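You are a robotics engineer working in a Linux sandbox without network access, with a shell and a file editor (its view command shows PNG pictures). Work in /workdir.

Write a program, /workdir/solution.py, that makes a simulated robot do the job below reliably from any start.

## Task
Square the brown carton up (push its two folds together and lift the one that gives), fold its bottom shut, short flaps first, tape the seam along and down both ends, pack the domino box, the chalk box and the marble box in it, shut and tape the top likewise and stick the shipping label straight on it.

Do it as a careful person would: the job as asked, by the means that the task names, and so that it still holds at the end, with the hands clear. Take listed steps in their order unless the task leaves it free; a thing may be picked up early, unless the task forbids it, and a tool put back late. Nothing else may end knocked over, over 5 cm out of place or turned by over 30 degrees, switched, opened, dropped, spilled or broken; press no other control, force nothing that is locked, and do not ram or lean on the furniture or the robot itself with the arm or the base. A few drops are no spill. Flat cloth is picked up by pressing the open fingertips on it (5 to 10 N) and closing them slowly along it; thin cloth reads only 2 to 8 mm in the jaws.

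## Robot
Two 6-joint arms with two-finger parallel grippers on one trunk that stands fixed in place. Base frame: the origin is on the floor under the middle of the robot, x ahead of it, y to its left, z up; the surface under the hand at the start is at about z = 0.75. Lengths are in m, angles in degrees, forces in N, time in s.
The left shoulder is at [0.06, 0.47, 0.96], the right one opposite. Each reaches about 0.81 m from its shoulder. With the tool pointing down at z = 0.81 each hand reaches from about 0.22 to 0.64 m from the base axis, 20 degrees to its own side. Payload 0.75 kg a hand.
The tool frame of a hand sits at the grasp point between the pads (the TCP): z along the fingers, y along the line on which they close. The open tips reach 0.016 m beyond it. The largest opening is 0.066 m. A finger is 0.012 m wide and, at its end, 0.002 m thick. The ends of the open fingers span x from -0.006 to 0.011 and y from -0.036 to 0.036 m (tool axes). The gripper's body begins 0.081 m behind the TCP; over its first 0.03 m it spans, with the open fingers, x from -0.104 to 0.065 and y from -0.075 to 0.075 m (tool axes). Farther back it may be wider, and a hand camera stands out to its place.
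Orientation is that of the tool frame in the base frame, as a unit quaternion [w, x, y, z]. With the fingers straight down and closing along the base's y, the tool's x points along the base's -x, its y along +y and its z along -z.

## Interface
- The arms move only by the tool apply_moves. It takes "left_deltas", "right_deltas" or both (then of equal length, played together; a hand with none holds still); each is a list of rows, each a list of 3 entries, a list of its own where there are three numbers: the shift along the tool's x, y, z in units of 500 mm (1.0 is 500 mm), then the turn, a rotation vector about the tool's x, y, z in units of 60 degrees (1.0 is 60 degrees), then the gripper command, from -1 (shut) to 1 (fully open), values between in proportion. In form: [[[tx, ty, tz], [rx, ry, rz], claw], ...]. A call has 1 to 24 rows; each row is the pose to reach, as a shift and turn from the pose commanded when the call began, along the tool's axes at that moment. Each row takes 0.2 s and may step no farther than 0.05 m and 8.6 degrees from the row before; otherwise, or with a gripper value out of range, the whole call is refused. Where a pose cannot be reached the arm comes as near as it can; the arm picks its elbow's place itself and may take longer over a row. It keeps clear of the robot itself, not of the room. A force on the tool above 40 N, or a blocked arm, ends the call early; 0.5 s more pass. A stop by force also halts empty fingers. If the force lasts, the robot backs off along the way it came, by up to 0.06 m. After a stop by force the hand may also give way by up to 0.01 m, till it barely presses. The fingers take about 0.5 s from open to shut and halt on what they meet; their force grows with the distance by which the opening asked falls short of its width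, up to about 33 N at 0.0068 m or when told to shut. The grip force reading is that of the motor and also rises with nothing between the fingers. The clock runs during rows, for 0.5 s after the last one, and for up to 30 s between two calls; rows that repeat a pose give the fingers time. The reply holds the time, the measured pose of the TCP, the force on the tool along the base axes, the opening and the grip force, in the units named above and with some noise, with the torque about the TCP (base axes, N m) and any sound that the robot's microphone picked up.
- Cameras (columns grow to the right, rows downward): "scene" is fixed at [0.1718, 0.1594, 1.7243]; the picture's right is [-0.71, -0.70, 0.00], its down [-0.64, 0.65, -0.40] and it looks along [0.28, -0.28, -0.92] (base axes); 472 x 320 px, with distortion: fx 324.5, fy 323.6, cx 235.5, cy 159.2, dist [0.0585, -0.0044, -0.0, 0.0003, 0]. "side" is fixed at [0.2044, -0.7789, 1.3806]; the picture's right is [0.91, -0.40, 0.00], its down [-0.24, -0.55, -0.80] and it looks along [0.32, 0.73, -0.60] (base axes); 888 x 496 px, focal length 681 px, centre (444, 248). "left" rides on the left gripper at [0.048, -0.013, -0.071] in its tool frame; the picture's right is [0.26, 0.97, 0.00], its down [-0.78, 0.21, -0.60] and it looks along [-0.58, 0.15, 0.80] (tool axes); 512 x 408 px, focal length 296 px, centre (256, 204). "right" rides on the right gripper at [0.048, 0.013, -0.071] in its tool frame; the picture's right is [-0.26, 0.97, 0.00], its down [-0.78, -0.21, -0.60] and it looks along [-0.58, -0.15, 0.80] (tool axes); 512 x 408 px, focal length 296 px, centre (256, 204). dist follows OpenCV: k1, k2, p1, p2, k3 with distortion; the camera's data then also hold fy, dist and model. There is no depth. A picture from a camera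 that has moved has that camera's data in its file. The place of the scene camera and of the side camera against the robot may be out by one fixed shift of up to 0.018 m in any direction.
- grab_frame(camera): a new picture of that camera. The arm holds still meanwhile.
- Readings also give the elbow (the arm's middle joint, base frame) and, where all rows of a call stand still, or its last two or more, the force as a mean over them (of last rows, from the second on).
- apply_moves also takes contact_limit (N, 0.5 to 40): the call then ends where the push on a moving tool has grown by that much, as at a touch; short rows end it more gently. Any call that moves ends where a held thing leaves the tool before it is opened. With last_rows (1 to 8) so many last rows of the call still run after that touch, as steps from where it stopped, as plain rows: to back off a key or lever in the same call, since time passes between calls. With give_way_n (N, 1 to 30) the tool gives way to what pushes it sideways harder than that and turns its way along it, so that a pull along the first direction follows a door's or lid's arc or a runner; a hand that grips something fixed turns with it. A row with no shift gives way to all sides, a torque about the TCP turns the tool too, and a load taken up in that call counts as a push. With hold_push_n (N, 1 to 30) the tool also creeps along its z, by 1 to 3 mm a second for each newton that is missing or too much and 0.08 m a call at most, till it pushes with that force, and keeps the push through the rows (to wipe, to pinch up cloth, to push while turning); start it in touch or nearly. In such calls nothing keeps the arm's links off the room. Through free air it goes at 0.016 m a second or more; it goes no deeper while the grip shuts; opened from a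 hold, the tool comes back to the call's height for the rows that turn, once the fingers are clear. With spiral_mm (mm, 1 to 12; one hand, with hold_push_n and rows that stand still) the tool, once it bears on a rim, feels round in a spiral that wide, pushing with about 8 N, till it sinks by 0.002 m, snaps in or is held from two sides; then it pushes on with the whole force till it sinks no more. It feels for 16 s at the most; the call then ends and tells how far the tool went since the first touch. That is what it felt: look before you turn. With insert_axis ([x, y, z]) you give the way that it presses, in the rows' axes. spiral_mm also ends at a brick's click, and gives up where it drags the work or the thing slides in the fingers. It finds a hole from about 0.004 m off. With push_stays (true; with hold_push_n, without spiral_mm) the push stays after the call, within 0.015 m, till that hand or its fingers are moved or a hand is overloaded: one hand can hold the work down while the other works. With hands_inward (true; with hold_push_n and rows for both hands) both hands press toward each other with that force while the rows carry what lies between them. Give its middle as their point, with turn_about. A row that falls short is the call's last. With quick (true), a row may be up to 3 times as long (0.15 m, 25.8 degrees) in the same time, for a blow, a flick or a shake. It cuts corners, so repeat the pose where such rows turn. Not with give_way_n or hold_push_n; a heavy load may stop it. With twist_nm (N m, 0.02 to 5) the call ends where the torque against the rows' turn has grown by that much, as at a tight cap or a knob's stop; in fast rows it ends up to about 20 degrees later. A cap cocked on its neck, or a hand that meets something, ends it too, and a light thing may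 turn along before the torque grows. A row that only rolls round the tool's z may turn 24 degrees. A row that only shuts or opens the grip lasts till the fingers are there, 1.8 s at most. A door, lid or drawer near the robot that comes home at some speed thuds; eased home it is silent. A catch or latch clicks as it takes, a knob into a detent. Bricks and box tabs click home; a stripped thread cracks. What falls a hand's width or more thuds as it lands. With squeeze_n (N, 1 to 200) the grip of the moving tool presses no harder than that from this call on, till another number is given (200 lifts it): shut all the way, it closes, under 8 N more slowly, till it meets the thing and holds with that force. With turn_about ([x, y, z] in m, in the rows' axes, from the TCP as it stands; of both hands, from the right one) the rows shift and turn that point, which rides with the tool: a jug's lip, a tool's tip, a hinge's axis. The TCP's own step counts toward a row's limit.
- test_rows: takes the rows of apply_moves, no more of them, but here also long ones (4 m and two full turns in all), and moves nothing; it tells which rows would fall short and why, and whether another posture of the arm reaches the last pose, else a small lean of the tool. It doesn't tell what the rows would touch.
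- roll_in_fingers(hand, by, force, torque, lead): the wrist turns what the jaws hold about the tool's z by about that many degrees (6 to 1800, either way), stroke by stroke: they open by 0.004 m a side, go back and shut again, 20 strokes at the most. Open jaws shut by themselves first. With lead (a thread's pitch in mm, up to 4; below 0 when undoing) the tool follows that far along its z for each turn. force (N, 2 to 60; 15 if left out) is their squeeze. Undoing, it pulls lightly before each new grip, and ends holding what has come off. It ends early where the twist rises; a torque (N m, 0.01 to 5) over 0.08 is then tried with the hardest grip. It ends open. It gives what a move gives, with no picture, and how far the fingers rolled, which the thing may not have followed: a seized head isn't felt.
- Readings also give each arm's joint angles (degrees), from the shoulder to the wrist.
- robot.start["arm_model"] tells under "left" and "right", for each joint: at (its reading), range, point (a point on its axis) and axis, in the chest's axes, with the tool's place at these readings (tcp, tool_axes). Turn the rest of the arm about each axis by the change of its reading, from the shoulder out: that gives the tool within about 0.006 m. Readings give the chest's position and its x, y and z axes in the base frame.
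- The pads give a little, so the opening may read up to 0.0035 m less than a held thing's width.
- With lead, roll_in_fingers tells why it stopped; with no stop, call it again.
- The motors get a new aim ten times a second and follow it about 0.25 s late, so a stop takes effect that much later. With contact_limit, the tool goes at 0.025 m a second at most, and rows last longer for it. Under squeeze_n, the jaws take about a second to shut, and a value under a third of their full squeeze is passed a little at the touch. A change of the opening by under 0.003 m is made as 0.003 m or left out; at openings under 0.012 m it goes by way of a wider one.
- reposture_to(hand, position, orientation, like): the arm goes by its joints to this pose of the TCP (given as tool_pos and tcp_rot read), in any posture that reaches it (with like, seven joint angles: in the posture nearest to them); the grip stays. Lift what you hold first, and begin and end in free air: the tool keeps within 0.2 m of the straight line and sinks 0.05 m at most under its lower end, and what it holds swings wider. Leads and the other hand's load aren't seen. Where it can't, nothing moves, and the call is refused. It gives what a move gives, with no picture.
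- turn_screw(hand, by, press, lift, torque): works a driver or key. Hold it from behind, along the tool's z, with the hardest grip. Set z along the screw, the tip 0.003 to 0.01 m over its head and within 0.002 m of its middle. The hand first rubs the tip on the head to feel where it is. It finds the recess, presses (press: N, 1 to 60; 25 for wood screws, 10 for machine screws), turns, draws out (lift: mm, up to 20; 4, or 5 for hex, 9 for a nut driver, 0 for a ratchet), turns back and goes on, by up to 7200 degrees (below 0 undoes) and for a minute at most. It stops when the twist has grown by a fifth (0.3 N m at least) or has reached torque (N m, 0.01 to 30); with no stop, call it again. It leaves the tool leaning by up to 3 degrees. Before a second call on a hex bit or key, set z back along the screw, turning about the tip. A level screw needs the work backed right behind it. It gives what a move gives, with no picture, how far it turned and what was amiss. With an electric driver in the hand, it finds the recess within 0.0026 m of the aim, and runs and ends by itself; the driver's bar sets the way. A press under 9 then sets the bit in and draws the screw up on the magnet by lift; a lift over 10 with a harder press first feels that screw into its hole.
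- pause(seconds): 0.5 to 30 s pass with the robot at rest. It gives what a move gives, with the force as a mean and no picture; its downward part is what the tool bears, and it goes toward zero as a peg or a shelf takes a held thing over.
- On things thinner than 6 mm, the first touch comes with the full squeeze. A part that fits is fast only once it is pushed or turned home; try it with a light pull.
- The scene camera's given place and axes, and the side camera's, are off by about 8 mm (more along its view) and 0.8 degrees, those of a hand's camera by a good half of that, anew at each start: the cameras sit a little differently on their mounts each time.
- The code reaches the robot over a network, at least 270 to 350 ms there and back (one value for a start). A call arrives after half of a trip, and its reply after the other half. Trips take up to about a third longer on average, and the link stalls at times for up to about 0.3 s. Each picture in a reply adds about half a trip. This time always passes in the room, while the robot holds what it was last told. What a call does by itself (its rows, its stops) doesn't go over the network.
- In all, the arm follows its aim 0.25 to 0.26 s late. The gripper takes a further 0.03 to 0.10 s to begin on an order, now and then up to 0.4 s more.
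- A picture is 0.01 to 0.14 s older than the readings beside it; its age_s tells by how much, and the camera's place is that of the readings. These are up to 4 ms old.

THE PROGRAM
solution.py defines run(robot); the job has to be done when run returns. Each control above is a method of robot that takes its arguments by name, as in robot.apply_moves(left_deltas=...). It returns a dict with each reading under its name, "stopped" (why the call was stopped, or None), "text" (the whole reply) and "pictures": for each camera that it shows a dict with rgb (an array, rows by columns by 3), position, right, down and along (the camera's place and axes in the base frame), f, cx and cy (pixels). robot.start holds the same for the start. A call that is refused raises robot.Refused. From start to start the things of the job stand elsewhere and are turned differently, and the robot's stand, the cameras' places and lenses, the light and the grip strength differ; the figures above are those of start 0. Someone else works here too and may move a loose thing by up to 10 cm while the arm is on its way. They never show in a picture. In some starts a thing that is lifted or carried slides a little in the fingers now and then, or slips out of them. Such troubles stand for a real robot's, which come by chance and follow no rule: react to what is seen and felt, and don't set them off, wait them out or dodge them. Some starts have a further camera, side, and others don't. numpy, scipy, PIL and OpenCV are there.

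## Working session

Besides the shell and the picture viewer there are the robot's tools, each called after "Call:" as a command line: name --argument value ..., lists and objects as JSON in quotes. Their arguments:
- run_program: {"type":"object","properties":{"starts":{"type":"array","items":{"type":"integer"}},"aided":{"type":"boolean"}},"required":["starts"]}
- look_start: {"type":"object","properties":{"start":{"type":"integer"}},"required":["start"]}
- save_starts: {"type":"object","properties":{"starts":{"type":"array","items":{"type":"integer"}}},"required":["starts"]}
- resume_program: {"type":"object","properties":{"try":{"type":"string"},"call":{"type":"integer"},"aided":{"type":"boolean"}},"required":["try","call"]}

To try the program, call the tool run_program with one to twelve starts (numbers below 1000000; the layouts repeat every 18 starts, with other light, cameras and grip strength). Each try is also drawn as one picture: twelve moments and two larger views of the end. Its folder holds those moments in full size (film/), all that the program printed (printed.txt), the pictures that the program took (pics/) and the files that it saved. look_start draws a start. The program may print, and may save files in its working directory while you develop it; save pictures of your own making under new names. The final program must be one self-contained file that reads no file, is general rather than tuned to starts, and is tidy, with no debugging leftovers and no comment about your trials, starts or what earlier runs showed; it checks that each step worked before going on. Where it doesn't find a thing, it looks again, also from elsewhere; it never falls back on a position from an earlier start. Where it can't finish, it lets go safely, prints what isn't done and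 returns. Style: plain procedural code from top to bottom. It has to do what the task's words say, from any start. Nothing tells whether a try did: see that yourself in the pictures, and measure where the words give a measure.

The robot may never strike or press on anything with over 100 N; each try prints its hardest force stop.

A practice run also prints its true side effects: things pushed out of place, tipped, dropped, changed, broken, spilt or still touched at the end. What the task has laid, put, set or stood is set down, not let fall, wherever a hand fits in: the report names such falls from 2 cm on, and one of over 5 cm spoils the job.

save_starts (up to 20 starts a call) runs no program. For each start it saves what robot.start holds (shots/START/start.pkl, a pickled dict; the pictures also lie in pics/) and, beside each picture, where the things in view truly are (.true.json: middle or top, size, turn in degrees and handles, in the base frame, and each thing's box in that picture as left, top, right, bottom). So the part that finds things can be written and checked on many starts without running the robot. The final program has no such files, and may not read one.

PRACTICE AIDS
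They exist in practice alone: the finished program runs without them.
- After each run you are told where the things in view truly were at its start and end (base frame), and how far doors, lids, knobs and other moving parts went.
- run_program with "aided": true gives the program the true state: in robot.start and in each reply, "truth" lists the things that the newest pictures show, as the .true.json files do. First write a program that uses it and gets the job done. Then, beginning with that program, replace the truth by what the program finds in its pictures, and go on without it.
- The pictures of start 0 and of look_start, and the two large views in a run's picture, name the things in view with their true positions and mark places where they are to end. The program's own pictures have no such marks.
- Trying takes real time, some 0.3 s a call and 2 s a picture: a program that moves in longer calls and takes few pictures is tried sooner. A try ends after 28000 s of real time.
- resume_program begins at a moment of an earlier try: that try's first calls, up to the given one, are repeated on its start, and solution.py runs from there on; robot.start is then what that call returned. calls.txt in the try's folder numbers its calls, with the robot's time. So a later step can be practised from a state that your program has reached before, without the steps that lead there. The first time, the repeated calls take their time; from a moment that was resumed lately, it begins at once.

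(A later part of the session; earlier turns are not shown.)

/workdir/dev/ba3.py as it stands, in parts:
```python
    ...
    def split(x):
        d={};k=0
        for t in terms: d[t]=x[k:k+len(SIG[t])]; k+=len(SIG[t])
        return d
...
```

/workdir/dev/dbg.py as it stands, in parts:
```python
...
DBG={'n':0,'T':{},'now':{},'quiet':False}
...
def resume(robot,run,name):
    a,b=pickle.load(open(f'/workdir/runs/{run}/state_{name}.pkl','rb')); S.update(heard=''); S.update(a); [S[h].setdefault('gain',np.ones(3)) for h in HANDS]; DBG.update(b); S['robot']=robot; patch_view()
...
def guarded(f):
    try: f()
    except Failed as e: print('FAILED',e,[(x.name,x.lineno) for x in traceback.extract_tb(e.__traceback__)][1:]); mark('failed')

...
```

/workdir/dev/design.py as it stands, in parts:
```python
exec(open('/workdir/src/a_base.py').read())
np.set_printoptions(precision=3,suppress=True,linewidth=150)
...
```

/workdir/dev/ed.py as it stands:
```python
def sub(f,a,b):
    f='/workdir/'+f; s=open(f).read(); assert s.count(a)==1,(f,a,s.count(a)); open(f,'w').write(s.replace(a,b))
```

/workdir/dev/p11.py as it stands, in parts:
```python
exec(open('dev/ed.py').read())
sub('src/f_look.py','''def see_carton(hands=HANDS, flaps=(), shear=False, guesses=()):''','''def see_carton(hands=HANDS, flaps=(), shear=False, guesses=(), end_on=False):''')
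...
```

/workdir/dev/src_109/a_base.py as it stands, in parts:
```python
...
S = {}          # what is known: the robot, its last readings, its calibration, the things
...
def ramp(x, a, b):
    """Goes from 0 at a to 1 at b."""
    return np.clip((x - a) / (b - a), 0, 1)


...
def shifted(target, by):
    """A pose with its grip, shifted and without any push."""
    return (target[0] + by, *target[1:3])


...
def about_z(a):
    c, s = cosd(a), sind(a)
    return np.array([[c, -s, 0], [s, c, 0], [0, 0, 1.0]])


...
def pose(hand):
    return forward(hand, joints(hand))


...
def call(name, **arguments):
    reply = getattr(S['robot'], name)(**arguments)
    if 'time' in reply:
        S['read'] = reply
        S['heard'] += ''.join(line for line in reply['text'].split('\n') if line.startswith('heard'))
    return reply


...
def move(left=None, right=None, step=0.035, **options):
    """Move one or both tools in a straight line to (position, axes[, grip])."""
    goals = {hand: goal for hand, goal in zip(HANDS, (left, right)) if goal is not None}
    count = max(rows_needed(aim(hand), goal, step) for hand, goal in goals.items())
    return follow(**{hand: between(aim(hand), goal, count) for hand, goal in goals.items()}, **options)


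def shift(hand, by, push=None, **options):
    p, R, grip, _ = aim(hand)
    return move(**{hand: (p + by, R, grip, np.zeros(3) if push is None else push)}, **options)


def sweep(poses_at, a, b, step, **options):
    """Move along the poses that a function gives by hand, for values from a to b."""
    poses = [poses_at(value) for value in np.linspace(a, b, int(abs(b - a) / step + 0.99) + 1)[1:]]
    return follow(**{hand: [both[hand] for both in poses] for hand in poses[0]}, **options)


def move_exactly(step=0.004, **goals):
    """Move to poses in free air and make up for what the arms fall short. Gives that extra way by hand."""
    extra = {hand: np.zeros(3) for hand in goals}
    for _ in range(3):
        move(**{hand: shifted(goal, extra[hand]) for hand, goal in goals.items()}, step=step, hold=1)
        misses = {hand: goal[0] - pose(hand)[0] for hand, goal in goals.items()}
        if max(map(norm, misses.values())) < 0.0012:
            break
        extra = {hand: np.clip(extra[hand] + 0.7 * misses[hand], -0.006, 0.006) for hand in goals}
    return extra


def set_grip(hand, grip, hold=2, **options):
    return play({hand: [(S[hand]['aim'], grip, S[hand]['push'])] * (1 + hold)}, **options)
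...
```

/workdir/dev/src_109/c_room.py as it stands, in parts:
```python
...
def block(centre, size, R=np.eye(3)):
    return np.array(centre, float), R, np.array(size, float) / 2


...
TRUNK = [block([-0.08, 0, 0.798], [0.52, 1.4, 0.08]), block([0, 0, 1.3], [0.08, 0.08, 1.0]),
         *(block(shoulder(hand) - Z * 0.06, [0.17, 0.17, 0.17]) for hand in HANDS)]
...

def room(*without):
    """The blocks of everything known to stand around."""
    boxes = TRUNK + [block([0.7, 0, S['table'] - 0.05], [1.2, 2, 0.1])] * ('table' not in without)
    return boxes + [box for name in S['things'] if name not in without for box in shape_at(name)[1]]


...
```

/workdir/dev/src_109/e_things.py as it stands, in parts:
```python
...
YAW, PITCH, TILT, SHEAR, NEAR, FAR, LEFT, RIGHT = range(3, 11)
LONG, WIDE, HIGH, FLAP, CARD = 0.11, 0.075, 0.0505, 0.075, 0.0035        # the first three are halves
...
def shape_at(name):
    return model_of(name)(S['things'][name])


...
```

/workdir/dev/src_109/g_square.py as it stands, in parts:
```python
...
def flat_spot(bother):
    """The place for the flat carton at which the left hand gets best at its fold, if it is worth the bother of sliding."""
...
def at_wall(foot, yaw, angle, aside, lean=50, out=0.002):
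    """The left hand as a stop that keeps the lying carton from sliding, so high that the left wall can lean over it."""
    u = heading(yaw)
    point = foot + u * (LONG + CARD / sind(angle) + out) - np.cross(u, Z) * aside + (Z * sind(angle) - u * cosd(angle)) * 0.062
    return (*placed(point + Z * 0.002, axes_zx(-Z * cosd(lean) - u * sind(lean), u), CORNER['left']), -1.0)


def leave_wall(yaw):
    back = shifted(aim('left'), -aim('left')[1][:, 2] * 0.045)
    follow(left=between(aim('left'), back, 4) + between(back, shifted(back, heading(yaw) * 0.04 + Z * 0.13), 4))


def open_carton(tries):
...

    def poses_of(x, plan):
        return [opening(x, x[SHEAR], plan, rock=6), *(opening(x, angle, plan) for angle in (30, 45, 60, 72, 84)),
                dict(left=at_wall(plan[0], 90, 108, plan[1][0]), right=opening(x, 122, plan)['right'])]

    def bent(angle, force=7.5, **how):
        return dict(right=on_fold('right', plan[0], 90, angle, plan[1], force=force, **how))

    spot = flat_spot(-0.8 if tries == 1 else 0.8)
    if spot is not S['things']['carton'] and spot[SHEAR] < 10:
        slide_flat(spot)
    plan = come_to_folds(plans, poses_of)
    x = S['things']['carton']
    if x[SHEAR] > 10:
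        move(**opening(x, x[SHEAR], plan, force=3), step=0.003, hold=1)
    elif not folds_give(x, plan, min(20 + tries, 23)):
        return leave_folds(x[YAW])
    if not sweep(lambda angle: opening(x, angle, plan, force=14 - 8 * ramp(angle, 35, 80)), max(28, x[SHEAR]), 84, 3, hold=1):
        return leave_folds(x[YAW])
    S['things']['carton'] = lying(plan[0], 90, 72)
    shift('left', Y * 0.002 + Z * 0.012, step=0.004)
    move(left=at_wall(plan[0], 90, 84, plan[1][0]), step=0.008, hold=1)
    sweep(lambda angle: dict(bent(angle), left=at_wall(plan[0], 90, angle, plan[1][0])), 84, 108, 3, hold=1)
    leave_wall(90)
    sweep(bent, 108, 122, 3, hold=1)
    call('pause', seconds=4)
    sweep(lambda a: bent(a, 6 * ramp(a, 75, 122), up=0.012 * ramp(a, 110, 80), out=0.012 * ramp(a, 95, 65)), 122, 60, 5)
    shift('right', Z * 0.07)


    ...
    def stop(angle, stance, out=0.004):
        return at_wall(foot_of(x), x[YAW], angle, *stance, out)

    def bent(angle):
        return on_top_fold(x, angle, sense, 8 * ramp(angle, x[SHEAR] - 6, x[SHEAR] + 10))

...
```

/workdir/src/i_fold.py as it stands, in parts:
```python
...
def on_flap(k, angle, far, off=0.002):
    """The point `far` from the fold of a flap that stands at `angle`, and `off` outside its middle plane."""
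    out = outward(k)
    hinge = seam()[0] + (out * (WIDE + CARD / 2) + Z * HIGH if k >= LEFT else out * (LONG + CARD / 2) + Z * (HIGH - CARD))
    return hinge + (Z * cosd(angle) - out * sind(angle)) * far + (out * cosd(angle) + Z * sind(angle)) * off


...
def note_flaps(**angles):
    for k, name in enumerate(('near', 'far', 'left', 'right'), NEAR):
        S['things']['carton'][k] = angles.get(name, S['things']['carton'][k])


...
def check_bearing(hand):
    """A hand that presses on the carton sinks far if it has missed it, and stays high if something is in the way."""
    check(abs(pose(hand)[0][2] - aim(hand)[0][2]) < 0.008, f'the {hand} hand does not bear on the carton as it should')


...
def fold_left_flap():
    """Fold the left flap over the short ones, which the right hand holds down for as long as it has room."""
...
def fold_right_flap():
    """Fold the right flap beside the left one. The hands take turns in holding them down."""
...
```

```bash
cd /workdir; grep -n 'open_carton' runs/107_start82/trace.txt | sed 's/\[ */[/g; s/  */ /g; s/[a-z_]*>\([a-z_]*>[a-z_]*\)/\1/g' | cut -c1-230 | tail -32; cat runs/107_start82/marks.txt; cat runs/107_start85/marks.txt; cat runs/107_start63/marks.txt | head
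```

```text
27:47 t=86 g>square_upg>open_cartong>slide_flat L [489 32 770] e[0 1 -2] F[2 0 2] g0.0 R [374 -331 777] e[0 -2 1] F[-7 -7 2] g30.0 | C[427 -147 756] y72.4 up[0 0 90] th2 
28:48 t=88 g>square_upg>open_cartong>slide_flat L [491 34 770] e[2 3 -3] F[5 6 -4] g0.0 R [376 -329 780] e[3 0 0] F[-1 -9 -5] g30.1 | C[429 -145 758] y72.5 up[0 0 90] th2 
29:49 t=92 g>square_upg>open_cartong>slide_flat>sweep L [420 0 775] e[2 1 2] F[-5 15 -2] g0.0 R [424 -380 781] e[3 -1 0] F[-5 -9 2] g30.1 | C[417 -187 761] y-89.5 up[0 0 89] th2 
30:50 t=94 g>square_upg>open_cartong>slide_flat>leave_folds L [418 0 778] e[0 -2 4] F[3 -3 -3] g0.0 R [423 -382 780] e[1 0 -2] F[6 1 -3] g30.0 | C[416 -187 756] y-89.4 up[0 0 90] th2 
31:51 t=95 g>square_upg>open_cartong>slide_flat>leave_folds L [419 11 782] e[1 -1 4] F[7 -11 -3] g0.0 R [424 -391 787] e[2 1 0] F[6 2 -3] g30.0 | C[416 -187 756] y-89.4 up[0 0 90] th2 
32:52 t=97 g>square_upg>open_cartong>slide_flat>leave_folds L [417 21 841] e[-1 0 2] F[4 -6 -2] g0.0 R [422 -399 847] e[1 1 0] F[-1 0 -4] g30.0 | C[416 -187 756] y-89.4 up[0 0 90] th2 
33:53 t=98 g>square_upg>open_cartoncome_to_folds>travel L [422 10 844] e[1 0 3] F[9 -9 -1] g0.0 | C[416 -187 756] y-89.4 up[0 0 90] th2 
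34:54 t=99 g>square_upg>open_cartoncome_to_folds>travel R [422 -393 844] e[1 -1 1] F[-6 -2 2] g30.0 | C[416 -187 756] y-89.4 up[0 0 90] th2 
35:55 t=101 g>square_upg>open_cartoncome_to_folds>gstill_there>still_picture | C[416 -187 756] y-89.4 up[0 0 90] th2 
36:57 t=102 g>square_upg>open_cartoncome_to_folds>gstill_there>still_picture | C[416 -187 756] y-89.4 up[0 0 90] th2 
37:59 t=105 g>square_upg>open_carton>come_to_folds L [420 9 782] e[0 1 -1] F[1 -2 1] g0.0 R [422 -394 787] e[1 0 2] F[1 1 2] g30.0 | C[416 -187 756] y-89.4 up[0 0 90] th2 
38:60 t=107 g>square_upg>open_carton>come_to_folds L [418 10 771] e[-1 2 0] F[-2 4 13] g0.0 R [422 -393 777] e[2 1 4] F[-3 0 12] g29.5 | C[416 -187 756] y-89.4 up[0 0 90] th2 
39:61 t=109 g>square_upg>open_cartong>folds_give><>spare L [420 9 772] e[0 1 1] F[-5 9 10] g0.0 R [422 -375 777] e[1 0 0] F[-5 -5 2] g30.0 | C[415 -181 756] y-88.9 up[0 0 90] th2 
40:62 t=110 g>square_upg>open_cartong>folds_give><>spare L [421 8 771] e[2 0 0] F[-8 16 9] g0.0 R [422 -376 780] e[1 -1 0] F[1 -8 -5] g30.0 | C[415 -182 758] y-88.8 up[0 0 89] th2 
41:63 t=112 g>square_upg>open_cartong>folds_give><>spare L [422 7 771] e[3 0 0] F[5 6 7] g0.0 R [421 -376 785] e[1 -2 -1] F[0 -12 -5] g30.0 | C[414 -183 760] y-88.8 up[-1 0 89] th2 
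42:64 t=113 g>square_upg>open_cartong>folds_give><>spare L [422 8 771] e[3 0 0] F[1 13 2] g0.0 R [422 -376 787] e[1 -2 -1] F[0 -15 -5] g30.0 | C[415 -182 761] y-88.8 up[-1 0 89] th2 
43:65 t=114 g>square_upg>open_cartong>folds_give><>spare L [422 8 771] e[2 0 0] F[2 14 -2] g0.0 R [422 -375 790] e[1 -1 -1] F[2 -17 -6] g30.0 | C[415 -182 762] y-88.8 up[-2 0 88] th2 
44:66 t=117 g>square_upg>open_cartong>folds_give>spare L [424 9 772] e[4 -1 2] F[8 12 -1] g0.0 R [422 -375 790] e[1 -1 0] F[2 -20 -3] g30.0 | C[416 -182 763] y-88.9 up[0 0 90] th7 
45:67 t=119 g>square_upg>open_cartong>folds_give><>spare L [424 9 772] e[5 1 1] F[-8 24 7] g0.0 R [424 -371 810] e[3 -1 1] F[-1 -17 -3] g30.0 | C[417 -179 773] y-88.7 up[0 0 90] th15 
46:68 t=122 g>square_upg>open_cartong>folds_give><>spare L [424 9 772] e[5 1 1] F[-6 21 4] g0.0 R [424 -365 828] e[3 -1 2] F[-1 -15 -3] g30.1 | C[417 -177 782] y-88.7 up[0 0 90] th22 
47:69 t=124 g>square_upg>open_cartong>folds_give><>spare L [424 9 771] e[5 1 -1] F[-7 25 0] g0.0 R [424 -357 843] e[3 0 3] F[-1 -14 1] g30.1 | C[417 -174 788] y-88.7 up[0 0 90] th28 
48:70 t=129 g>square_upg>open_carton>sweep L [427 -44 771] e[5 4 -2] F[2 9 2] g0.0 R [422 -307 923] e[1 1 2] F[-5 -9 14] g30.0 | C[418 -180 830] y-89.0 up[2 0 88] th82 
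49:71 t=130 g>square_upg>open_carton>shift L [423 -43 782] e[2 3 -3] F[8 -5 -7] g0.0 | C[417 -180 835] y-88.9 up[4 0 86] th84 
50:72 t=132 g>square_upg>open_carton L [421 -50 825] e[0 0 -1] F[7 -6 -6] g0.0 | C[417 -183 857] y-88.7 up[16 0 74] th96 
52:73 t=134 g>square_upg>open_carton>sweep L [423 -44 828] e[1 -19 5] F[-6 6 1] g0.0 R [422 -295 922] e[0 -49 8] F[2 1 1] g30.0 | C[417 -171 828] y-88.8 up[0 0 90] th84 
53:74 t=135 g>square_upg>open_cartonsweep>sync>reposture | C[418 -171 828] y-88.9 up[0 0 90] th83 
54:75 t=136 g>square_upg>open_cartonsweep>sync>reposture | C[418 -171 828] y-88.9 up[0 0 90] th83 
55:76 t=138 g>square_upg>open_carton>leave_wall L [422 31 988] e[-1 0 1] F[-2 0 -2] g0.0 | C[418 -171 828] y-88.8 up[0 0 90] th83 
56:77 t=141 g>square_upg>open_carton>sweep R [422 -220 897] e[0 -7 -2] F[-8 -16 12] g30.4 | C[414 -64 814] y-86.7 up[0 0 90] th53 
57:78 t=145 g>square_upg>open_carton | C[414 -63 814] y-86.5 up[0 0 90] th54 
58:79 t=149 g>square_upg>open_carton>sweep R [421 -377 915] e[0 2 1] F[7 4 -1] g30.0 | C[415 -77 801] y-86.8 up[0 0 90] th39 
59:80 t=150 g>square_upg>open_carton>shift R [421 -378 983] e[0 1 -1] F[0 0 -3] g30.0 | C[415 -77 801] y-86.7 up[0 0 90] th39 
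survey1 38 t 50 cpu 18
failed 98 t 204 cpu 45
survey1 38 t 50 cpu 18
square_up1 97 t 205 cpu 35
stand_carton1 116 t 246 cpu 39
stand_on_flaps1 116 t 246 cpu 39
fold_short_flaps1 125 t 271 cpu 39
fold_long_flaps1 159 t 344 cpu 40
take_gun1 175 t 388 cpu 42
put_gun_back1 226 t 502 cpu 45
close_end1 240 t 534 cpu 47
stand_carton2 278 t 616 cpu 55
turn_over1 278 t 616 cpu 55
pack1 419 t 910 cpu 79
stand_carton3 437 t 940 cpu 82
fold_short_flaps2 445 t 962 cpu 82
failed 460 t 992 cpu 82
survey1 38 t 52 cpu 20
square_up1 157 t 337 cpu 48
stand_carton1 175 t 376 cpu 51
stand_on_flaps1 175 t 376 cpu 51
fold_short_flaps1 184 t 400 cpu 52
fold_long_flaps1 218 t 475 cpu 53
take_gun1 234 t 520 cpu 54
put_gun_back1 284 t 631 cpu 57
close_end1 297 t 656 cpu 59
stand_carton2 335 t 738 cpu 67
```

```bash
cd /workdir; for r in runs/10[0-7]_* runs/09[0-9]_*; do [ -f $r/trace.txt ] || continue; grep -B1 -A2 'open_carton>shift *L' $r/trace.txt | head -4 | sed 's/\[ */[/g; s/  */ /g; s/[a-z_]*>\([a-z_]*>[a-z_]*\)/\1/g' | awk -v r=$r '{s=$0; sub(/.* L /,"L ",s); sub(/ g0.0.*\|/," |",s); printf "%s %s %s\n", (NR==1?r:"   "), $1, s}' ; done | cut -c1-130 | head -70
```

```text
runs/101_start44 56 L [422 -12 773] e[2 -2 3] F[0 4 2] | C[424 -147 833] y89.2 up[3 0 87] th85 
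    57 L [422 -9 782] e[2 -1 0] F[6 -6 -5] | C[423 -146 828] y89.3 up[0 0 90] th82 
    58 L [422 -14 825] e[2 -1 3] F[4 -6 -5] | C[423 -146 828] y89.3 up[0 0 90] th82 
    59 L [421 12 821] e[1 -1 1] F[7 -6 -4] | C[423 -112 825] y89.3 up[0 0 90] th108 
runs/101_start45 70 L [403 -57 771] e[3 1 0] F[1 5 2] | C[420 -190 831] y89.6 up[2 0 88] th85 
    71 L [401 -55 786] e[1 1 3] F[6 -7 -6] | C[419 -189 828] y89.9 up[0 0 90] th83 
    72 L [401 -60 825] e[1 0 1] F[5 -4 -4] | C[419 -189 828] y89.9 up[0 0 90] th83 
    73 L [402 -34 821] e[2 1 0] F[6 -5 -5] | C[419 -156 825] y89.9 up[0 1 89] th109 
runs/101_start46 70 L [427 -45 772] e[6 3 -1] F[2 8 1] | C[420 -180 831] y89.5 up[2 0 88] th82 
    71 L [424 -45 781] e[2 2 -4] F[7 -6 -7] | C[419 -180 835] y-90.0 up[4 0 86] th84 
    72 L [421 -51 823] e[0 0 -2] F[7 -5 -6] | C[419 -183 856] y90.0 up[15 0 75] th96 
    73 L [426 -22 820] e[4 3 -3] F[7 -4 -6] | C[419 -142 825] y90.0 up[0 0 90] th108 
runs/101_start47 70 L [395 -118 768] e[5 3 -3] F[6 0 -5] | C[395 -252 831] y89.3 up[2 0 88] th82 
    71 L [392 -116 780] e[2 2 -3] F[8 -8 -8] | C[395 -251 836] y89.5 up[4 0 86] th85 
    72 L [390 -123 826] e[0 1 3] F[7 -3 -4] | C[394 -249 828] y89.4 up[0 0 90] th82 
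    73 L [392 -94 818] e[2 3 -3] F[8 -7 -6] | C[394 -215 825] y89.5 up[0 0 90] th108 
runs/101_start53 70 L [373 -126 767] e[3 2 -2] F[6 -2 -4] | C[398 -260 831] y89.0 up[2 0 88] th84 
    71 L [370 -124 776] e[0 1 -5] F[6 -7 -6] | C[397 -259 835] y89.9 up[4 0 86] th87 
    72 L [371 -129 819] e[1 2 -3] F[6 -6 -4] | C[398 -259 828] y89.0 up[0 0 90] th83 
    73 L [371 -102 815] e[1 3 -4] F[6 -7 -5] | C[398 -225 825] y89.0 up[0 0 90] th107 
runs/101_start54 70 L [423 -65 766] e[3 2 -3] F[4 3 0] | C[426 -191 832] y-89.8 up[2 0 88] th85 
    71 L [420 -63 778] e[0 1 -3] F[6 -6 -6] | C[425 -191 837] y-89.5 up[5 0 85] th87 
    72 L [422 -69 824] e[2 0 3] F[6 -6 -4] | C[425 -190 828] y-89.6 up[0 0 90] th83 
    73 L [421 -42 817] e[1 1 -1] F[6 -5 -5] | C[425 -157 825] y-89.6 up[0 0 90] th108 
runs/101_start55 56 L [422 2 771] e[2 0 2] F[3 3 1] | C[424 -127 833] y89.4 up[3 0 87] th86 
    57 L [421 5 780] e[1 1 0] F[3 -4 -4] | C[422 -126 828] y-89.9 up[0 0 90] th82 
    58 L [420 0 822] e[0 0 0] F[5 -6 -4] | C[422 -126 828] y-89.9 up[0 0 90] th83 
    59 L [421 26 818] e[1 0 -1] F[6 -5 -5] | C[422 -93 825] y-90.0 up[0 0 90] th108 
runs/101_start56 70 L [426 -75 772] e[6 3 0] F[4 4 -1] | C[417 -211 832] y89.0 up[2 0 88] th83 
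    71 L [422 -74 781] e[2 1 -3] F[7 -8 -7] | C[416 -210 836] y89.5 up[5 0 85] th85 
    72 L [424 -78 826] e[4 2 1] F[7 -2 -3] | C[416 -207 828] y89.5 up[0 0 90] th82 
    73 L [424 -51 818] e[4 3 -4] F[8 -3 -5] | C[415 -172 825] y89.6 up[0 0 90] th108 
runs/101_start57 56 L [426 -19 770] e[6 3 -1] F[1 8 4] | C[422 -151 831] y89.9 up[2 0 88] th82 
    57 L [422 -19 781] e[2 2 -2] F[8 -7 -6] | C[421 -151 837] y-89.5 up[5 0 85] th86 
    58 L [420 -25 821] e[0 0 -2] F[6 -6 -6] | C[421 -154 856] y-89.4 up[15 0 75] th97 
    59 L [424 4 818] e[4 4 -3] F[7 -3 -5] | C[419 -113 825] y-89.0 up[0 0 90] th108 
runs/101_start59 85 L [375 -128 770] e[0 0 -3] F[3 -1 0] | C[419 -263 831] y-89.5 up[2 0 88] th83 
    86 L [377 -126 787] e[1 0 3] F[6 -8 -5] | C[419 -262 828] y-89.5 up[0 0 90] th82 
    87 L [374 -130 826] e[-1 1 1] F[4 -5 -3] | C[419 -262 828] y-89.6 up[0 0 90] th82 
    88 L [377 -104 822] e[2 0 0] F[7 -7 -5] | C[419 -229 825] y-89.6 up[0 0 90] th108 
runs/101_start60 56 L [425 -19 769] e[5 2 -1] F[1 7 0] | C[418 -161 831] y89.6 up[2 0 88] th82 
    57 L [421 -18 779] e[1 2 -3] F[6 -5 -8] | C[418 -161 836] y-89.9 up[4 0 86] th85 
    58 L [422 -22 823] e[2 2 1] F[4 0 -3] | C[418 -157 828] y89.5 up[0 0 90] th81 
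    59 L [423 6 817] e[3 4 -3] F[6 -3 -5] | C[418 -122 825] y89.5 up[0 0 90] th107 
runs/107_start62 102 L [426 -6 768] e[6 4 -2] F[1 8 1] | C[428 -141 832] y88.8 up[2 0 88] th82 
    103 L [422 -6 780] e[2 2 -2] F[6 -6 -8] | C[426 -141 838] y89.9 up[6 0 84] th85 
    104 L [419 -12 820] e[-1 1 -3] F[5 -5 -6] | C[425 -144 857] y-90.0 up[16 0 74] th96 
    105 L [424 18 816] e[4 5 -4] F[6 -1 -6] | C[425 -102 825] y90.0 up[0 0 90] th106 
runs/107_start63 115 L [398 -64 771] e[-2 -5 1] F[1 0 1] | C[419 -190 833] y88.9 up[3 0 87] th91 
    116 L [401 -56 779] e[1 2 -2] F[6 -7 -6] | C[419 -186 835] y88.3 up[4 0 86] th91 
    117 L [405 -58 822] e[5 4 0] F[5 -3 -6] | C[419 -187 828] y88.8 up[0 0 90] th87 
    118 L [402 -34 819] e[2 2 -1] F[6 -6 -5] | C[419 -157 824] y88.9 up[0 0 90] th110 
runs/107_start64 70 L [430 -45 773] e[4 4 -1] F[3 8 0] | C[425 -181 831] y90.0 up[2 0 88] th82 
    71 L [427 -44 784] e[1 2 -2] F[8 -7 -7] | C[424 -180 836] y-89.6 up[5 0 85] th84 
    72 L [427 -49 826] e[1 2 0] F[6 -1 -3] | C[424 -182 853] y-89.5 up[13 0 77] th94 
    73 L [430 -21 821] e[4 5 -2] F[8 -4 -5] | C[423 -142 826] y-89.9 up[0 0 90] th106 
runs/107_start65 70 L [395 -117 768] e[5 4 -2] F[6 1 -5] | C[391 -252 831] y88.9 up[2 0 88] th82 
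    71 L [391 -116 778] e[1 3 -4] F[7 -8 -8] | C[391 -251 836] y89.4 up[4 0 86] th85 
    72 L [389 -122 819] e[-1 1 -3] F[7 -8 -6] | C[390 -254 856] y89.4 up[15 0 75] th97 
    73 L [393 -95 817] e[3 2 -3] F[7 -6 -5] | C[387 -216 824] y90.0 up[0 0 90] th109 
runs/107_start77 70 L [372 -130 774] e[-2 -2 2] F[3 -1 -1] | C[415 -263 834] y89.4 up[3 0 87] th88 
    71 L [375 -126 784] e[1 -1 1] F[6 -9 -5] | C[416 -261 828] y89.3 up[0 0 90] th85 
    72 L [377 -130 823] e[3 0 -1] F[5 -5 -5] | C[416 -260 828] y89.4 up[0 0 90] th85 
    73 L [377 -103 818] e[3 1 -2] F[7 -7 -6] | C[415 -228 824] y89.4 up[0 0 90] th109 
runs/107_start82 70 L [427 -44 771] e[5 4 -2] F[2 9 2] | C[418 -180 830] y-89.0 up[2 0 88] th82 
    71 L [423 -43 782] e[2 3 -3] F[8 -5 -7] | C[417 -180 835] y-88.9 up[4 0 86] th84 
    72 L [421 -50 825] e[0 0 -1] F[7 -6 -6] | C[417 -183 857] y-88.7 up[16 0 74] th96 
    >  > ['stopped in row 3 (right hand): the force on the tool passed its limit at 40 N (the readings are from after the stop); t
runs/107_start85 56 L [356 -115 777] e[1 -2 4] F[4 0 2] | C[395 -248 832] y-88.7 up[2 0 88] th86 
    57 L [356 -111 786] e[1 0 1] F[5 -6 -5] | C[396 -246 828] y-88.8 up[0 0 90] th84 
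```

```bash
cd /workdir; cat > /tmp/ed1.py <<'EOF'
exec(open('dev/ed.py').read())
sub('src/g_square.py','''    shift('left', Y * 0.002 + Z * 0.012, step=0.004)
    move(left=at_wall(plan[0], 90, 84, plan[1][0]), step=0.008, hold=1)
    sweep(lambda angle: dict(bent(angle), left=at_wall(plan[0], 90, angle, plan[1][0])), 84, 108, 3, hold=1)
    leave_wall(90)
    sweep(bent, 108, 122, 3, hold=1)
    call('pause', seconds=4)
    sweep(lambda a: bent(a, 6 * ramp(a, 75, 122), up=0.012 * ramp(a, 110, 80), out=0.012 * ramp(a, 95, 65)), 122, 60, 5)
    shift('right', Z * 0.07)
''','''    shift('left', Y * 0.007 + Z * 0.004, step=0.003)
    move(left=stop(84), step=0.008, hold=1)
    bending = sweep(lambda angle: dict(bent(angle), left=stop(angle)), 84, 108, 3, hold=1)
    leave_wall(90)
    if bending and sweep(bent, 108, 122, 3, hold=1):
        call('pause', seconds=4)
        sweep(lambda a: bent(a, 6 * ramp(a, 75, 122), up=0.012 * ramp(a, 110, 80), out=0.012 * ramp(a, 95, 65)), 122, 60, 5)
    shift('right', Z * 0.07)
''')
sub('src/g_square.py','''    spot = flat_spot(-0.8 if tries == 1 else 0.8)
''','''    def stop(angle):
        return at_wall(plan[0], 90, angle, plan[1][0], out=0.002 + 0.006 * ramp(angle, 96, 84))

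    spot = flat_spot(-0.8 if tries == 1 else 0.8)
''')
sub('src/a_base.py','''def move_exactly(step=0.004, **goals):
    """Move to poses in free air and make up for what the arms fall short. Gives that extra way by hand."""
    extra = {hand: np.zeros(3) for hand in goals}
    for _ in range(3):
        move(**{hand: shifted(goal, extra[hand]) for hand, goal in goals.items()}, step=step, hold=1)
        misses = {hand: goal[0] - pose(hand)[0] for hand, goal in goals.items()}
        if max(map(norm, misses.values())) < 0.0012:
            break
        extra = {hand: np.clip(extra[hand] + 0.7 * misses[hand], -0.006, 0.006) for hand in goals}
    return extra


''','')
EOF
python /tmp/ed1.py; grep -n move_exactly src/*.py; bash dev/tr.sh 107_start85 330 400 200 | grep -v 'look>' | head -60
```

```text
330 t=738 fill>gpack>hand_over>pick_box L [404 61 791] e[1 0 1] F[1 -1 2] g66.0 | C[399 -271 802] y2.3 up[0 90 0] th89 bat=-27 fbo=90 ft=-30
331 t=740 fill>gpack>hand_overpick_box>set_grip L [403 61 790] e[0 -1 0] F[3 -4 5] g53.5 | C[399 -271 802] y2.3 up[0 90 0] th89 bat=-27 fbo=90 ft=-30
332 t=745 fill>gpack>hand_overpick_box>carry L [316 -39 897] e[-1 1 -2] F[-8 14 -2] g53.5 | C[399 -271 802] y2.3 up[0 90 0] th89 babo=90 bat=-27 fbo=90 ft=-30
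333 t=746 fill>gpack>hand_overg>set_box L [316 -39 897] e[-1 1 -2] F[-7 13 -3] g53.5 | C[399 -271 802] y2.3 up[0 90 0] th89 babo=90 bat=-27 fbo=90 ft=-30
334 t=750 fill>gpack>hand_overg>set_box L [314 -41 786] e[-3 -1 3] F[1 -2 7] g53.8 | C[399 -271 802] y2.3 up[0 90 0] th89 babo=90 bat=-27 ft=-30 rbo=90
335 t=752 fill>gpack>hand_overg>set_box>set_grip L [315 -39 781] e[-2 1 -3] F[2 -4 2] g64.8 | C[399 -271 802] y2.3 up[0 90 0] th89 babo=90 bat=-27 ft=-30 rbo=90
336 t=754 fill>gpack>hand_overg>set_box L [318 -39 900] e[1 1 2] F[1 1 -4] g64.8 | C[399 -271 802] y2.3 up[0 90 0] th89 babo=90 bat=-27 fbo=90 ft=-30
337 t=758 fill>gpack>stowpick_box>reach_formake_room>park>travel L [279 368 1007] e[1 -1 1] F[4 -3 2] g64.8 | C[399 -271 802] y2.3 up[0 90 0] th89 babo=90 bat=-27 fbo=90 ft=-30 rbo=90
338 t=761 fill>gpack>stowpick_box>reach_for>travel R [316 -41 854] e[-1 -1 1] F[-4 -8 2] g66.0 | C[399 -271 802] y2.3 up[0 90 0] th89 babo=90 bat=-27 fbo=90 lbo=90 rbo=90
341 t=764 fill>gpack>stow>pick_box R [315 -39 816] e[0 1 3] F[1 1 2] g66.0 | C[399 -271 802] y2.3 up[0 90 0] th89 babo=90 bat=-27 fbo=90 lbo=90 rbo=90
342 t=766 fill>gpack>stow>pick_box R [314 -35 798] e[0 5 15] F[0 1 22] g66.0 | C[399 -271 802] y2.3 up[0 90 0] th89 babo=90 bat=-27 fbo=90 lbo=90 rbo=90
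343 t=767 fill>gpack>stowpick_box>set_grip R [315 -35 798] e[1 4 15] F[-2 -2 21] g66.0 | C[399 -271 802] y2.3 up[0 90 0] th89 babo=90 bat=-27 fbo=90 lbo=90 rbo=90
344 t=768 fill>gpack>stow>pick_box R [314 -39 853] e[0 1 0] F[-2 -1 -3] g66.0 | C[399 -271 802] y2.3 up[0 90 0] th89 babo=90 bat=-27 fbo=90 lbo=90 rbo=90
345 t=769 fill>gpack>stowpick_box>reach_for>travel R [314 -39 854] e[0 1 1] F[2 2 -3] g66.0 | C[399 -271 802] y2.3 up[0 90 0] th89 babo=90 bat=-27 fbo=90 lbo=90 rbo=90
357 t=789 fill>gpack>stowpick_box>reach_for>travel R [312 -88 857] e[0 3 3] F[2 2 3] g66.0 | C[399 -271 802] y2.3 up[0 90 0] th89 babo=90 bat=-27 fbo=90 lbo=90 rbo=90
360 t=792 fill>gpack>stow>pick_box R [312 -85 822] e[1 5 9] F[0 6 9] g66.0 | C[413 -289 802] y8.5 up[0 90 0] th89 babo=90 bat=-62 fbo=90 lbo=90 rbo=90
361 t=794 fill>gpack>stow>pick_box R [312 -86 789] e[1 4 6] F[2 6 6] g66.0 | C[417 -294 802] y10.1 up[0 90 0] th89 babo=90 bat=-88 fbo=90 lbo=90 rbo=90
362 t=796 fill>gpack>stowpick_box>set_grip R [312 -88 786] e[1 3 3] F[0 3 7] g53.5 | C[417 -294 802] y10.1 up[0 90 0] th89 babo=90 bat=-90 fbo=90 lbo=90 rbo=90
363 t=801 fill>gpack>stowpick_box>carry R [376 -265 985] e[0 1 0] F[7 4 1] g53.5 | C[417 -295 802] y10.1 up[0 90 0] th89 babo=90 bat=-49 fbo=90 ft=-30 lbo=90 rbo=90
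367 t=807 fill>gpack>stowg>set_box R [391 -292 988] e[-2 0 -2] F[0 1 -5] g53.5 | C[417 -295 802] y10.1 up[0 90 0] th89 babo=90 bat=-49 fbo=90 ft=-30 rbo=90
368 t=810 fill>gpack>stowg>set_box R [394 -293 876] e[1 -1 1] F[2 2 2] g53.5 | C[417 -295 802] y10.1 up[0 90 0] th89 babo=90 bat=-49 fbo=90 ft=-30 rbo=90
369 t=811 fill>gpack>stowg>set_box R [380 -295 864] e[1 1 0] F[7 4 -2] g53.5 | C[417 -295 802] y10.1 up[0 90 0] th89 babo=90 bat=-49 fbo=90 ft=-30 lbo=90 rbo=90
370 t=813 fill>gpack>stowg>set_box R [380 -294 836] e[1 1 2] F[1 2 2] g53.5 | C[417 -295 802] y10.1 up[0 90 0] th89 babo=90 bat=-49 fbo=90 ft=-30 lbo=90 rbo=90
371 t=814 fill>gpack>stowg>set_box>set_grip R [379 -294 835] e[0 1 0] F[0 0 1] g64.6 | C[417 -295 802] y10.2 up[0 90 0] th89 babo=90 bat=-49 fbo=90 ft=-30 lbo=90 rbo=90
372 t=816 fill>gpack>stowg>set_box R [378 -295 864] e[-1 0 -1] F[-2 0 -4] g64.6 | C[417 -295 802] y10.1 up[0 90 0] th89 babo=90 bat=-49 fbo=90 ft=-30 lbo=90 rbo=90
373 t=817 fill>gpack>stowg>set_box R [391 -292 876] e[-2 0 1] F[-6 -3 0] g64.6 | C[417 -295 802] y10.1 up[0 90 0] th89 babo=90 bat=-49 fbo=90 ft=-30 lbo=90 rbo=90
374 t=819 fill>gpack>stowg>set_box R [392 -293 989] e[-1 0 -1] F[-1 0 -4] g64.6 | C[417 -295 802] y10.2 up[0 90 0] th89 babo=90 bat=-49 fbo=90 ft=-30 rbo=90
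379 t=830 fill>gpack>hand_overpick_box>reach_for>travel L [407 169 878] e[1 -2 2] F[1 -1 3] g64.8 | C[417 -295 802] y10.2 up[0 90 0] th89 bat=-49 ft=-30 rbo=90
382 t=833 fill>gpack>hand_over>pick_box L [407 171 839] e[1 0 3] F[1 -1 3] g64.8 | C[417 -295 802] y10.2 up[0 90 0] th89 bat=-49 ft=-30 rbo=90
383 t=835 fill>gpack>hand_over>pick_box L [408 170 808] e[1 0 2] F[2 -2 3] g64.8 | C[417 -295 802] y10.2 up[0 90 0] th89 bat=-49 ft=-30 rbo=90
384 t=837 fill>gpack>hand_overpick_box>set_grip L [408 171 806] e[2 0 0] F[4 -1 8] g54.2 | C[417 -295 802] y10.2 up[0 90 0] th89 bat=-49 ft=-30 rbo=90
385 t=842 fill>gpack>hand_overpick_box>carry L [268 -57 914] e[-2 1 -1] F[-6 13 -4] g54.2 | C[417 -295 802] y10.2 up[0 90 0] th89 babo=90 bat=-49 fbo=90 ft=-30 rbo=90
386 t=843 fill>gpack>hand_overg>set_box L [269 -57 914] e[-1 1 -1] F[-5 15 -4] g54.2 | C[417 -295 802] y10.2 up[0 90 0] th89 babo=90 bat=-49 fbo=90 ft=-30 rbo=90
387 t=847 fill>gpack>hand_overg>set_box L [269 -60 804] e[-1 -2 4] F[3 -7 12] g54.5 | C[417 -295 802] y10.2 up[0 90 0] th89 babo=90 bat=-49 ft=-30 rbo=90
388 t=849 fill>gpack>hand_overg>set_box>set_grip L [269 -58 800] e[-1 0 0] F[-1 3 2] g66.0 | C[417 -295 802] y10.2 up[0 90 0] th89 babo=90 bat=-49 ft=-30 rbo=90
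389 t=851 fill>gpack>hand_overg>set_box L [271 -57 917] e[1 1 2] F[1 -2 -3] g66.0 | C[417 -295 802] y10.2 up[0 90 0] th89 babo=90 bat=-49 fbo=90 ft=-30 rbo=90
390 t=855 fill>gpack>stowpick_box>reach_formake_room>park>travel L [280 366 1007] e[2 -2 1] F[4 -2 2] g66.0 | C[417 -295 802] y10.2 up[0 90 0] th89 babo=90 bat=-49 fbo=90 ft=-30 rbo=90
391 t=861 fill>gpack>stowpick_box>reach_for>travel R [262 -59 871] e[0 1 2] F[-1 -5 1] g64.6 | C[417 -295 802] y10.1 up[0 90 0] th89 babo=90 bat=-49 fbo=90 lbo=90 rbo=90
394 t=864 fill>gpack>stow>pick_box R [260 -62 832] e[0 1 4] F[0 2 3] g64.6 | C[417 -295 802] y10.2 up[0 90 0] th89 babo=90 bat=-49 fbo=90 lbo=90 rbo=90
395 t=866 fill>gpack>stow>pick_box R [261 -61 800] e[0 2 1] F[0 1 2] g64.6 | C[417 -295 802] y10.2 up[0 90 0] th89 babo=90 bat=-49 fbo=90 lbo=90 rbo=90
396 t=868 fill>gpack>stowpick_box>set_grip R [259 -62 798] e[-1 1 0] F[-2 -3 2] g54.2 | C[417 -295 802] y10.2 up[0 90 0] th89 babo=90 bat=-49 fbo=90 lbo=90 rbo=90
397 t=873 fill>gpack>stowpick_box>carry R [442 -283 1003] e[-2 0 -2] F[-6 -3 -2] g54.2 | C[417 -295 802] y10.2 up[0 90 0] th89 babo=90 bat=-49 fbo=90 ft=-30 lbo=90 rbo=90
```

```bash
cd /workdir; cat src/h_turn.py
```

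```text
# ---------------------------------------------------------------- turning the carton

WORK_YAW = -22      # the heading of the seam at the work spot
PIVOT = np.array([0.055, 0, -0.035])        # where the hands squeeze the carton to tumble it, in its axes


def upright(closed):
    """The place of the carton at the work spot, with an open end up and the other one open or closed."""
    height = HIGH + (0.002 if closed else FLAP)
    return np.r_[work_spot() + Z * height, WORK_YAW, 0, 0, 90, np.zeros(4), np.full(4, 90 * closed)]


def carton_points(x):
    """Points on the carton's edges, in its own axes."""
    return shape_of(carton_blocks(x))[0][:, 0]


def carrying(x, goal, axes, lift):
    """The carton's middle and axes on a low way to the goal, where it has the given axes."""
    points, spin = carton_points(x), turn_of(axes @ carton_axes(x).T)
    parts = np.linspace(0, 1, int(max(norm(spin) / 6.5, norm(goal[:2] - x[:2]) / (0.008 + lift / 3))) + 2)[1:]
    way = []
    for part, up in [(0, 0.3), (0, 0.65), *((f, 1) for f in (0, *parts)), (1, 0.65), (1, 0.35), (1, 0.15), (1, -0.03)]:
        R = turn(spin * part) @ carton_axes(x)
        way.append((np.r_[x[:2] + part * (goal[:2] - x[:2]), S['table'] + up * lift - (points @ R[2]).min()], R))
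    return way


def carry_carton(goal, lift):
    """Pinch a flap of the carton's working end and stand the carton at the goal. False if it was lost on the way."""
    def pinch(k, side, sense):
        centre, R, _ = carton_blocks(S['things']['carton'])[4 + k - NEAR]
        return centre + R[:, 2] * (FLAP / 2 - 0.018), axes_zy(R[:, 1] * sind(side) - R[:, 2] * cosd(side), R[:, 0] * sense)

    def poses_of(option, every=4):
        x, (p, R) = S['things']['carton'], pinch(*option[1:4])
        at, axes = x[:3] + carton_axes(x) @ p, carton_axes(x) @ R
        axes = axes_zy(axes[:, 2] - Z * option[4], axes[:, 1])
        way = carrying(x, goal, about_z(goal[YAW] + option[0]), lift)
        held = [(c + K @ p, K @ R, -1.0) for c, K in way[::-every][::-1]]
        return [backed((at, axes), 0.06), (at, axes, claw(0.04)), *held, backed(held[-1], 0.05)]

    def options():
        x, found = S['things']['carton'], []
        points, blocks = carton_points(x), carton_blocks(x)
        for half in (0, 180):
            way = carrying(x, goal, about_z(goal[YAW] + half), lift)
            crowded = 6 * ramp(min(clearance((c + points @ K.T, 0), room('carton', 'table')) for c, K in way), 0.03, -0.01) ** 2
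            for k, side, sense, dip in product(range(NEAR if lift else LEFT, RIGHT + 1), (0, 25, -25), (1, -1), (0, 0.14)):
                p, R = pinch(k, side, sense)
                free = clearance((p + gripper_points(0.04) @ R.T, 0), blocks[:4 + k - NEAR] + blocks[5 + k - NEAR:])
                if free > 0.008 and (carton_axes(x) @ p)[2] > 0.04 and x[k] < 50:
                    found.append((crowded + len(way) / 20 + dip, (half, k, side, sense, dip)))
        return found

    poses = poses_of(reach_for('carton', 'right', options, poses_of), 1)
    move(right=poses[0])
    move(right=poses[1], step=0.015, hold=1)
    set_grip('right', -1, hold=4, squeeze_n=200)
    held = 0.001 < gap('right') < 0.008 and carry('right', poses[2:-1])
    set_grip('right', claw(0.03))
    move(right=backed(aim('right'), 0.05))
    return held


def stands_at(goal):
    x = S['things']['carton']
    return abs(x[PITCH]) + abs(x[TILT]) < 1 and norm(x[:2] - goal[:2]) < 0.015 and abs(x[YAW] - goal[YAW]) < 7


def stand_carton(goal, lift=0.035):
    """Stand the carton at the goal with its working end up. Without a lift it slides there."""
    for _ in range(4):
        if stands_at(goal):
            return
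        before = S['things']['carton']
        held = carry_carton(goal, lift)
        S['things']['carton'] = np.r_[goal[:SHEAR], before[SHEAR:]]
        see_carton(flaps=(NEAR, FAR, LEFT, RIGHT), shear=True, guesses=[] if held else [before])
    check(stands_at(goal), 'the carton does not stand where it is to be worked on')


def stand_on_flaps():
    """Stand the squared carton at the work spot with the end up that faced the robot: its bottom."""
    x = S['things']['carton']
    S['things']['carton'] = np.r_[x[:3], x[YAW] - 180, 0, 90, 180 - x[SHEAR], np.zeros(8)]
    stand_carton(upright(False))


def tumbling(x, part, lift):
    """The place of the carton that stood upside down at x, while it tumbles on to its far end."""
    place = np.r_[x[:3], x[YAW] * (1 - part), 90 * part - 180, x[TILT:]]
    pivot = (1 - part) * (x[:3] + carton_axes(x) @ PIVOT) + part * (work_spot() + [0.075, 0.03, 0])
    place[:2] = (pivot - carton_axes(place) @ PIVOT)[:2]
    place[2] = S['table'] + lift - (carton_points(x) @ carton_axes(place)[2]).min()
    return place


def squeezing(x, out=0.0, force=9.0):
    """Both hands on the long walls of the carton at x: the open left one turns with it, the shut right one is its pivot."""
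    w, pivot = heading(x[YAW] + 90), x[:3] + carton_axes(x) @ PIVOT
    axes = dict(left=carton_axes(x) @ axes_zx(-Y, Z), right=axes_zx(w * cosd(8) - Z * sind(8), -Z))
    return {hand: (*placed(pivot - SIDE[hand] * w * (WIDE + CARD + out), axes[hand], (0.002, 0, TIP + 0.001)),
                   -SIDE[hand], SIDE[hand] * w * force) for hand in HANDS}


def tumble():
    """Squeeze the carton between the hands and lay it on its far end."""
    def beside(part, up):
        return {hand: shifted(target, Z * up) for hand, target in squeezing(tumbling(x, part, 0), 0.03).items()}

    x = S['things']['carton']
    for hand in HANDS:
        approach(hand, [hand], lambda hand: [beside(0, 0.05)[hand]] + [squeezing(tumbling(x, f, 0.02))[hand] for f in (0, 0.3, 0.6, 1)])
    move(**squeezing(x, 0.02, 0))
    move(**squeezing(x, 0, 0), step=0.006)
    move(**squeezing(x), step=0.0006, hold=1)
    follow(**{hand: between(aim(hand), squeezing(tumbling(x, 0, 0.02))[hand], 4) for hand in HANDS})
    sweep(lambda part: squeezing(tumbling(x, part, 0.02)), 0, 1, 0.055)
    S['things']['carton'] = tumbling(x, 1, 0)
    move(**squeezing(tumbling(x, 1, -0.002)), step=0.005, hold=1)
    move(**squeezing(tumbling(x, 1, -0.002), 0.003, 0), step=0.001)
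    move(**beside(1, 0))
    move(**beside(1, 0.06))


def turn_over(goal):
    """Turn the carton with its shut bottom over and stand it at the goal."""
    x = S['things']['carton']
    S['things']['carton'] = np.r_[x[:3], x[YAW], -180, 0, 180 - x[SHEAR], np.zeros(4), np.full(4, 90)]
    for _ in range(3):
        before = S['things']['carton']
        tumble()
        see_carton(guesses=[before])
        if S['things']['carton'][PITCH] > -135:
            return stand_carton(goal)
    raise Failed('the carton does not turn over')
```

```bash
cd /workdir; cat > /tmp/ed1.py <<'EOF'
exec(open('dev/ed.py').read())
sub('src/c_room.py','''def room(*without):
    """The blocks of everything known to stand around."""
    boxes = TRUNK + [block([0.7, 0, S['table'] - 0.05], [1.2, 2, 0.1])] * ('table' not in without)
    return boxes + [box for name in S['things'] if name not in without for box in shape_at(name)[1]]
''','''def eaves(x):
    """The room under the flared flaps of the upright carton: a hand does not get down into it."""
    return [block(on_flap(k, x[k], 0.06) - Z * 0.045, [2 * LONG, 0.02, 0.07], about_z(x[YAW]))
            for k in (LEFT, RIGHT) if x[k] < -15 and x[PITCH] == x[TILT] == 0]


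def room(*without):
    """The blocks of everything known to stand around."""
    boxes = TRUNK + [block([0.7, 0, S['table'] - 0.05], [1.2, 2, 0.1])] * ('table' not in without)
    for name, x in S['things'].items():
        if name not in without:
            boxes = boxes + list(shape_at(name)[1]) + (eaves(x) if name == 'carton' else [])
    return boxes
''')
EOF
python /tmp/ed1.py; cat dev/mk.sh; cat dev/whole_tail.py; tail -5 dev/e64.py; tail -25 dev/e72.py; cat dev/all.txt
cat dev/full.py > dev/e75.py; cat >> dev/e75.py <<'EOF'
def run(robot):
    k=[int(w[5:]) for w in __import__('os').getcwd().split('_') if w.startswith('start')][0]
    resume(robot,'107_start%d'%k,'fold_short_flaps1'); DBG['quiet']=True
    def part():
        fold_left_flap(); check_bearing('left'); note_flaps(left=90); fold_right_flap()
    guarded(part)
EOF
bash dev/mk.sh e75.py
```

```text
#!/bin/bash
# mk.sh experiment.py : solution.py = src + dbg + experiment
cd /workdir; cat $(ls src/[a-z]*.py) dev/dbg.py dev/$1 > solution.py; python -m py_compile solution.py
def _wrap(step):
    def g():
        try: globals()[step.__name__]()
        except Exception as e:
            print('FAILED',repr(e),[(x.name,x.lineno) for x in traceback.extract_tb(e.__traceback__) if x.name!='g'],DBG['n']); mark('failed'); raise
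    return g
STEPS=[(n,_wrap(s)) for n,s in STEPS]
DBG['quiet']=True
def stages():
    DBG['worst']={}
    for n,s in STEPS[1:]: s()
    say('   ',{k:(round(v[0]),v[1]) for k,v in DBG['worst'].items() if v[0]<12})
_route=route
def route(hand,goal,grip,*a):
    r=_route(hand,goal,grip,*a)
    if r is None: say('  NOWAY',hand,np.round(goal),a,where()[-60:])
    return r
def stages():
    DBG['worst']={}
    for n,s in STEPS[1:]: s()
101_start54:survey1
101_start55:survey1
101_start56:survey1
101_start57:survey1
098_start40:survey1
101_start59:survey1
101_start60:survey1
098_start43:survey1
101_start44:survey1
101_start45:survey1
101_start46:survey1
101_start47:survey1
097_start30:survey1
101_start49:survey1
097_start14:survey1
097_start15:survey1
097_start16:survey1
101_start53:survey1
```

Call:
resume_program --try "107_start64" --call 141 --aided true

```text
start 64: the program ran to its end; ended at 336 s after 9 calls; force stops 0; side effects: parcel is still touched; parcel front bottom is still touched; picture: runs/110_start64/film.png
truly, at the start (base frame, m): brown carton middle [0.448, -0.08, 0.752], turned -108.0 degrees; domino box middle [0.368, 0.176, 0.773], turned -87.0 degrees; brown carton inside top [0.406, -0.067, 0.828], turned -108.0 degrees; chalk box middle [0.46, 0.16, 0.77], turned -80.0 degrees; marble box middle [0.454, 0.27, 0.778], turned -76.0 degrees; shipping label middle [0.582, 0.197, 0.831], turned -84.0 degrees; brown carton front bottom flap middle [0.364, -0.053, 0.752], turned to 0.0 degrees (shut 90.0, open 0.0); brown carton left bottom flap middle [0.378, -0.021, 0.758], turned to 0.0 degrees (shut 90.0, open 0.0); brown carton back bottom flap middle [0.319, -0.196, 0.761], turned to 0.0 degrees (shut 90.0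, open 0.0); brown carton right bottom flap middle [0.312, -0.231, 0.754], turned to -0.0 degrees (shut 90.0, open 0.0); black packing board middle [0.479, 0.222, 0.753], turned -84.0 degrees; brown carton left wall middle [0.459, -0.047, 0.758], turned to 2.0 degrees (shut 90.0, open 0.0); brown carton back wall middle [0.403, -0.223, 0.761], turned to 178.0 degrees (shut 90.0, open 0.0); brown carton right wall middle [0.393, -0.257, 0.754], turned to 2.0 degrees (shut 90.0, open 0.0); label feeder middle [0.607, 0.2, 0.793], turned -84.0 degrees; brown carton left top flap middle [0.54, -0.072, 0.758], turned to 0.0 degrees (shut 90.0, open 0.0)
truly, at the end (base frame, m): brown carton middle [0.426, -0.096, 0.876], turned 157.0 degrees; domino box middle [0.368, 0.176, 0.773], turned -87.0 degrees; brown carton inside top [0.397, -0.167, 0.921], turned 157.0 degrees; chalk box middle [0.46, 0.16, 0.77], turned -80.0 degrees; marble box middle [0.454, 0.27, 0.778], turned -76.0 degrees; shipping label middle [0.582, 0.197, 0.831], turned -84.0 degrees; brown carton right bottom flap middle [0.33, -0.139, 0.924], turned to 88.7 degrees (shut 90.0, open 0.0); brown carton right wall middle [0.294, -0.124, 0.876], turned to 90.5 degrees (shut 90.0, open 0.0); brown carton front bottom flap middle [0.412, -0.129, 0.94], turned to 70.7 degrees (shut 90.0, open 0.0); brown carton back bottom flap middle [0.368, -0.239, 0.965], turned to -1.4 degrees (shut 90.0, open 0.0); brown carton left bottom flap middle [0.465, -0.196, 0.924], turned to 88.3 degrees (shut 90.0, open 0.0); brown carton back wall middle [0.369, -0.238, 0.876], turned to 89.5 degrees (shut 90.0, open 0.0); brown carton right top flap middle [0.294, -0.124, 0.791], turned to -0.1 degrees (shut 90.0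, open 0.0); brown carton left wall middle [0.501, -0.21, 0.876], turned to 90.5 degrees (shut 90.0, open 0.0); brown carton back top flap middle [0.37, -0.236, 0.788], turned to 4.6 degrees (shut 90.0, open 0.0); brown carton front top flap middle [0.427, -0.094, 0.788], turned to -2.8 degrees (shut 90.0, open 0.0)
truly, parts that move: brown carton front bottom flap turns from 90 (shut) to 0 (open) degrees: 0 at the start, 0 to 70.7 on the way, 70.7 at the end; brown carton left bottom flap turns from 90 (shut) to 0 (open) degrees: 0 at the start, 0 to 100.6 on the way, 88.3 at the end; brown carton back bottom flap turns from 90 (shut) to 0 (open) degrees: 0 at the start, -1.4 to 0 on the way, -1.4 at the end; brown carton right bottom flap turns from 90 (shut) to 0 (open) degrees: -0 at the start, -0 to 101.3 on the way, 88.7 at the end; brown carton left wall turns from 90 (shut) to 0 (open) degrees: 2 at the start, 2 to 90.7 on the way, 90.5 at the end; brown carton back wall turns from 90 (shut) to 0 (open) degrees: 178 at the start, 89.2 to 178 on the way, 89.5 at the end; brown carton right wall turns from 90 (shut) to 0 (open) degrees: 2 at the start, 2 to 90.7 on the way, 90.5 at the end; brown carton left top flap turns from 90 (shut) to 0 (open) degrees: 0 at the start, 0 to 0 on the way, 0 at the end
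FAILED the left hand does not bear on the carton as it should [('part', 2530), ('check_bearing', 1670), ('check', 20)]
```

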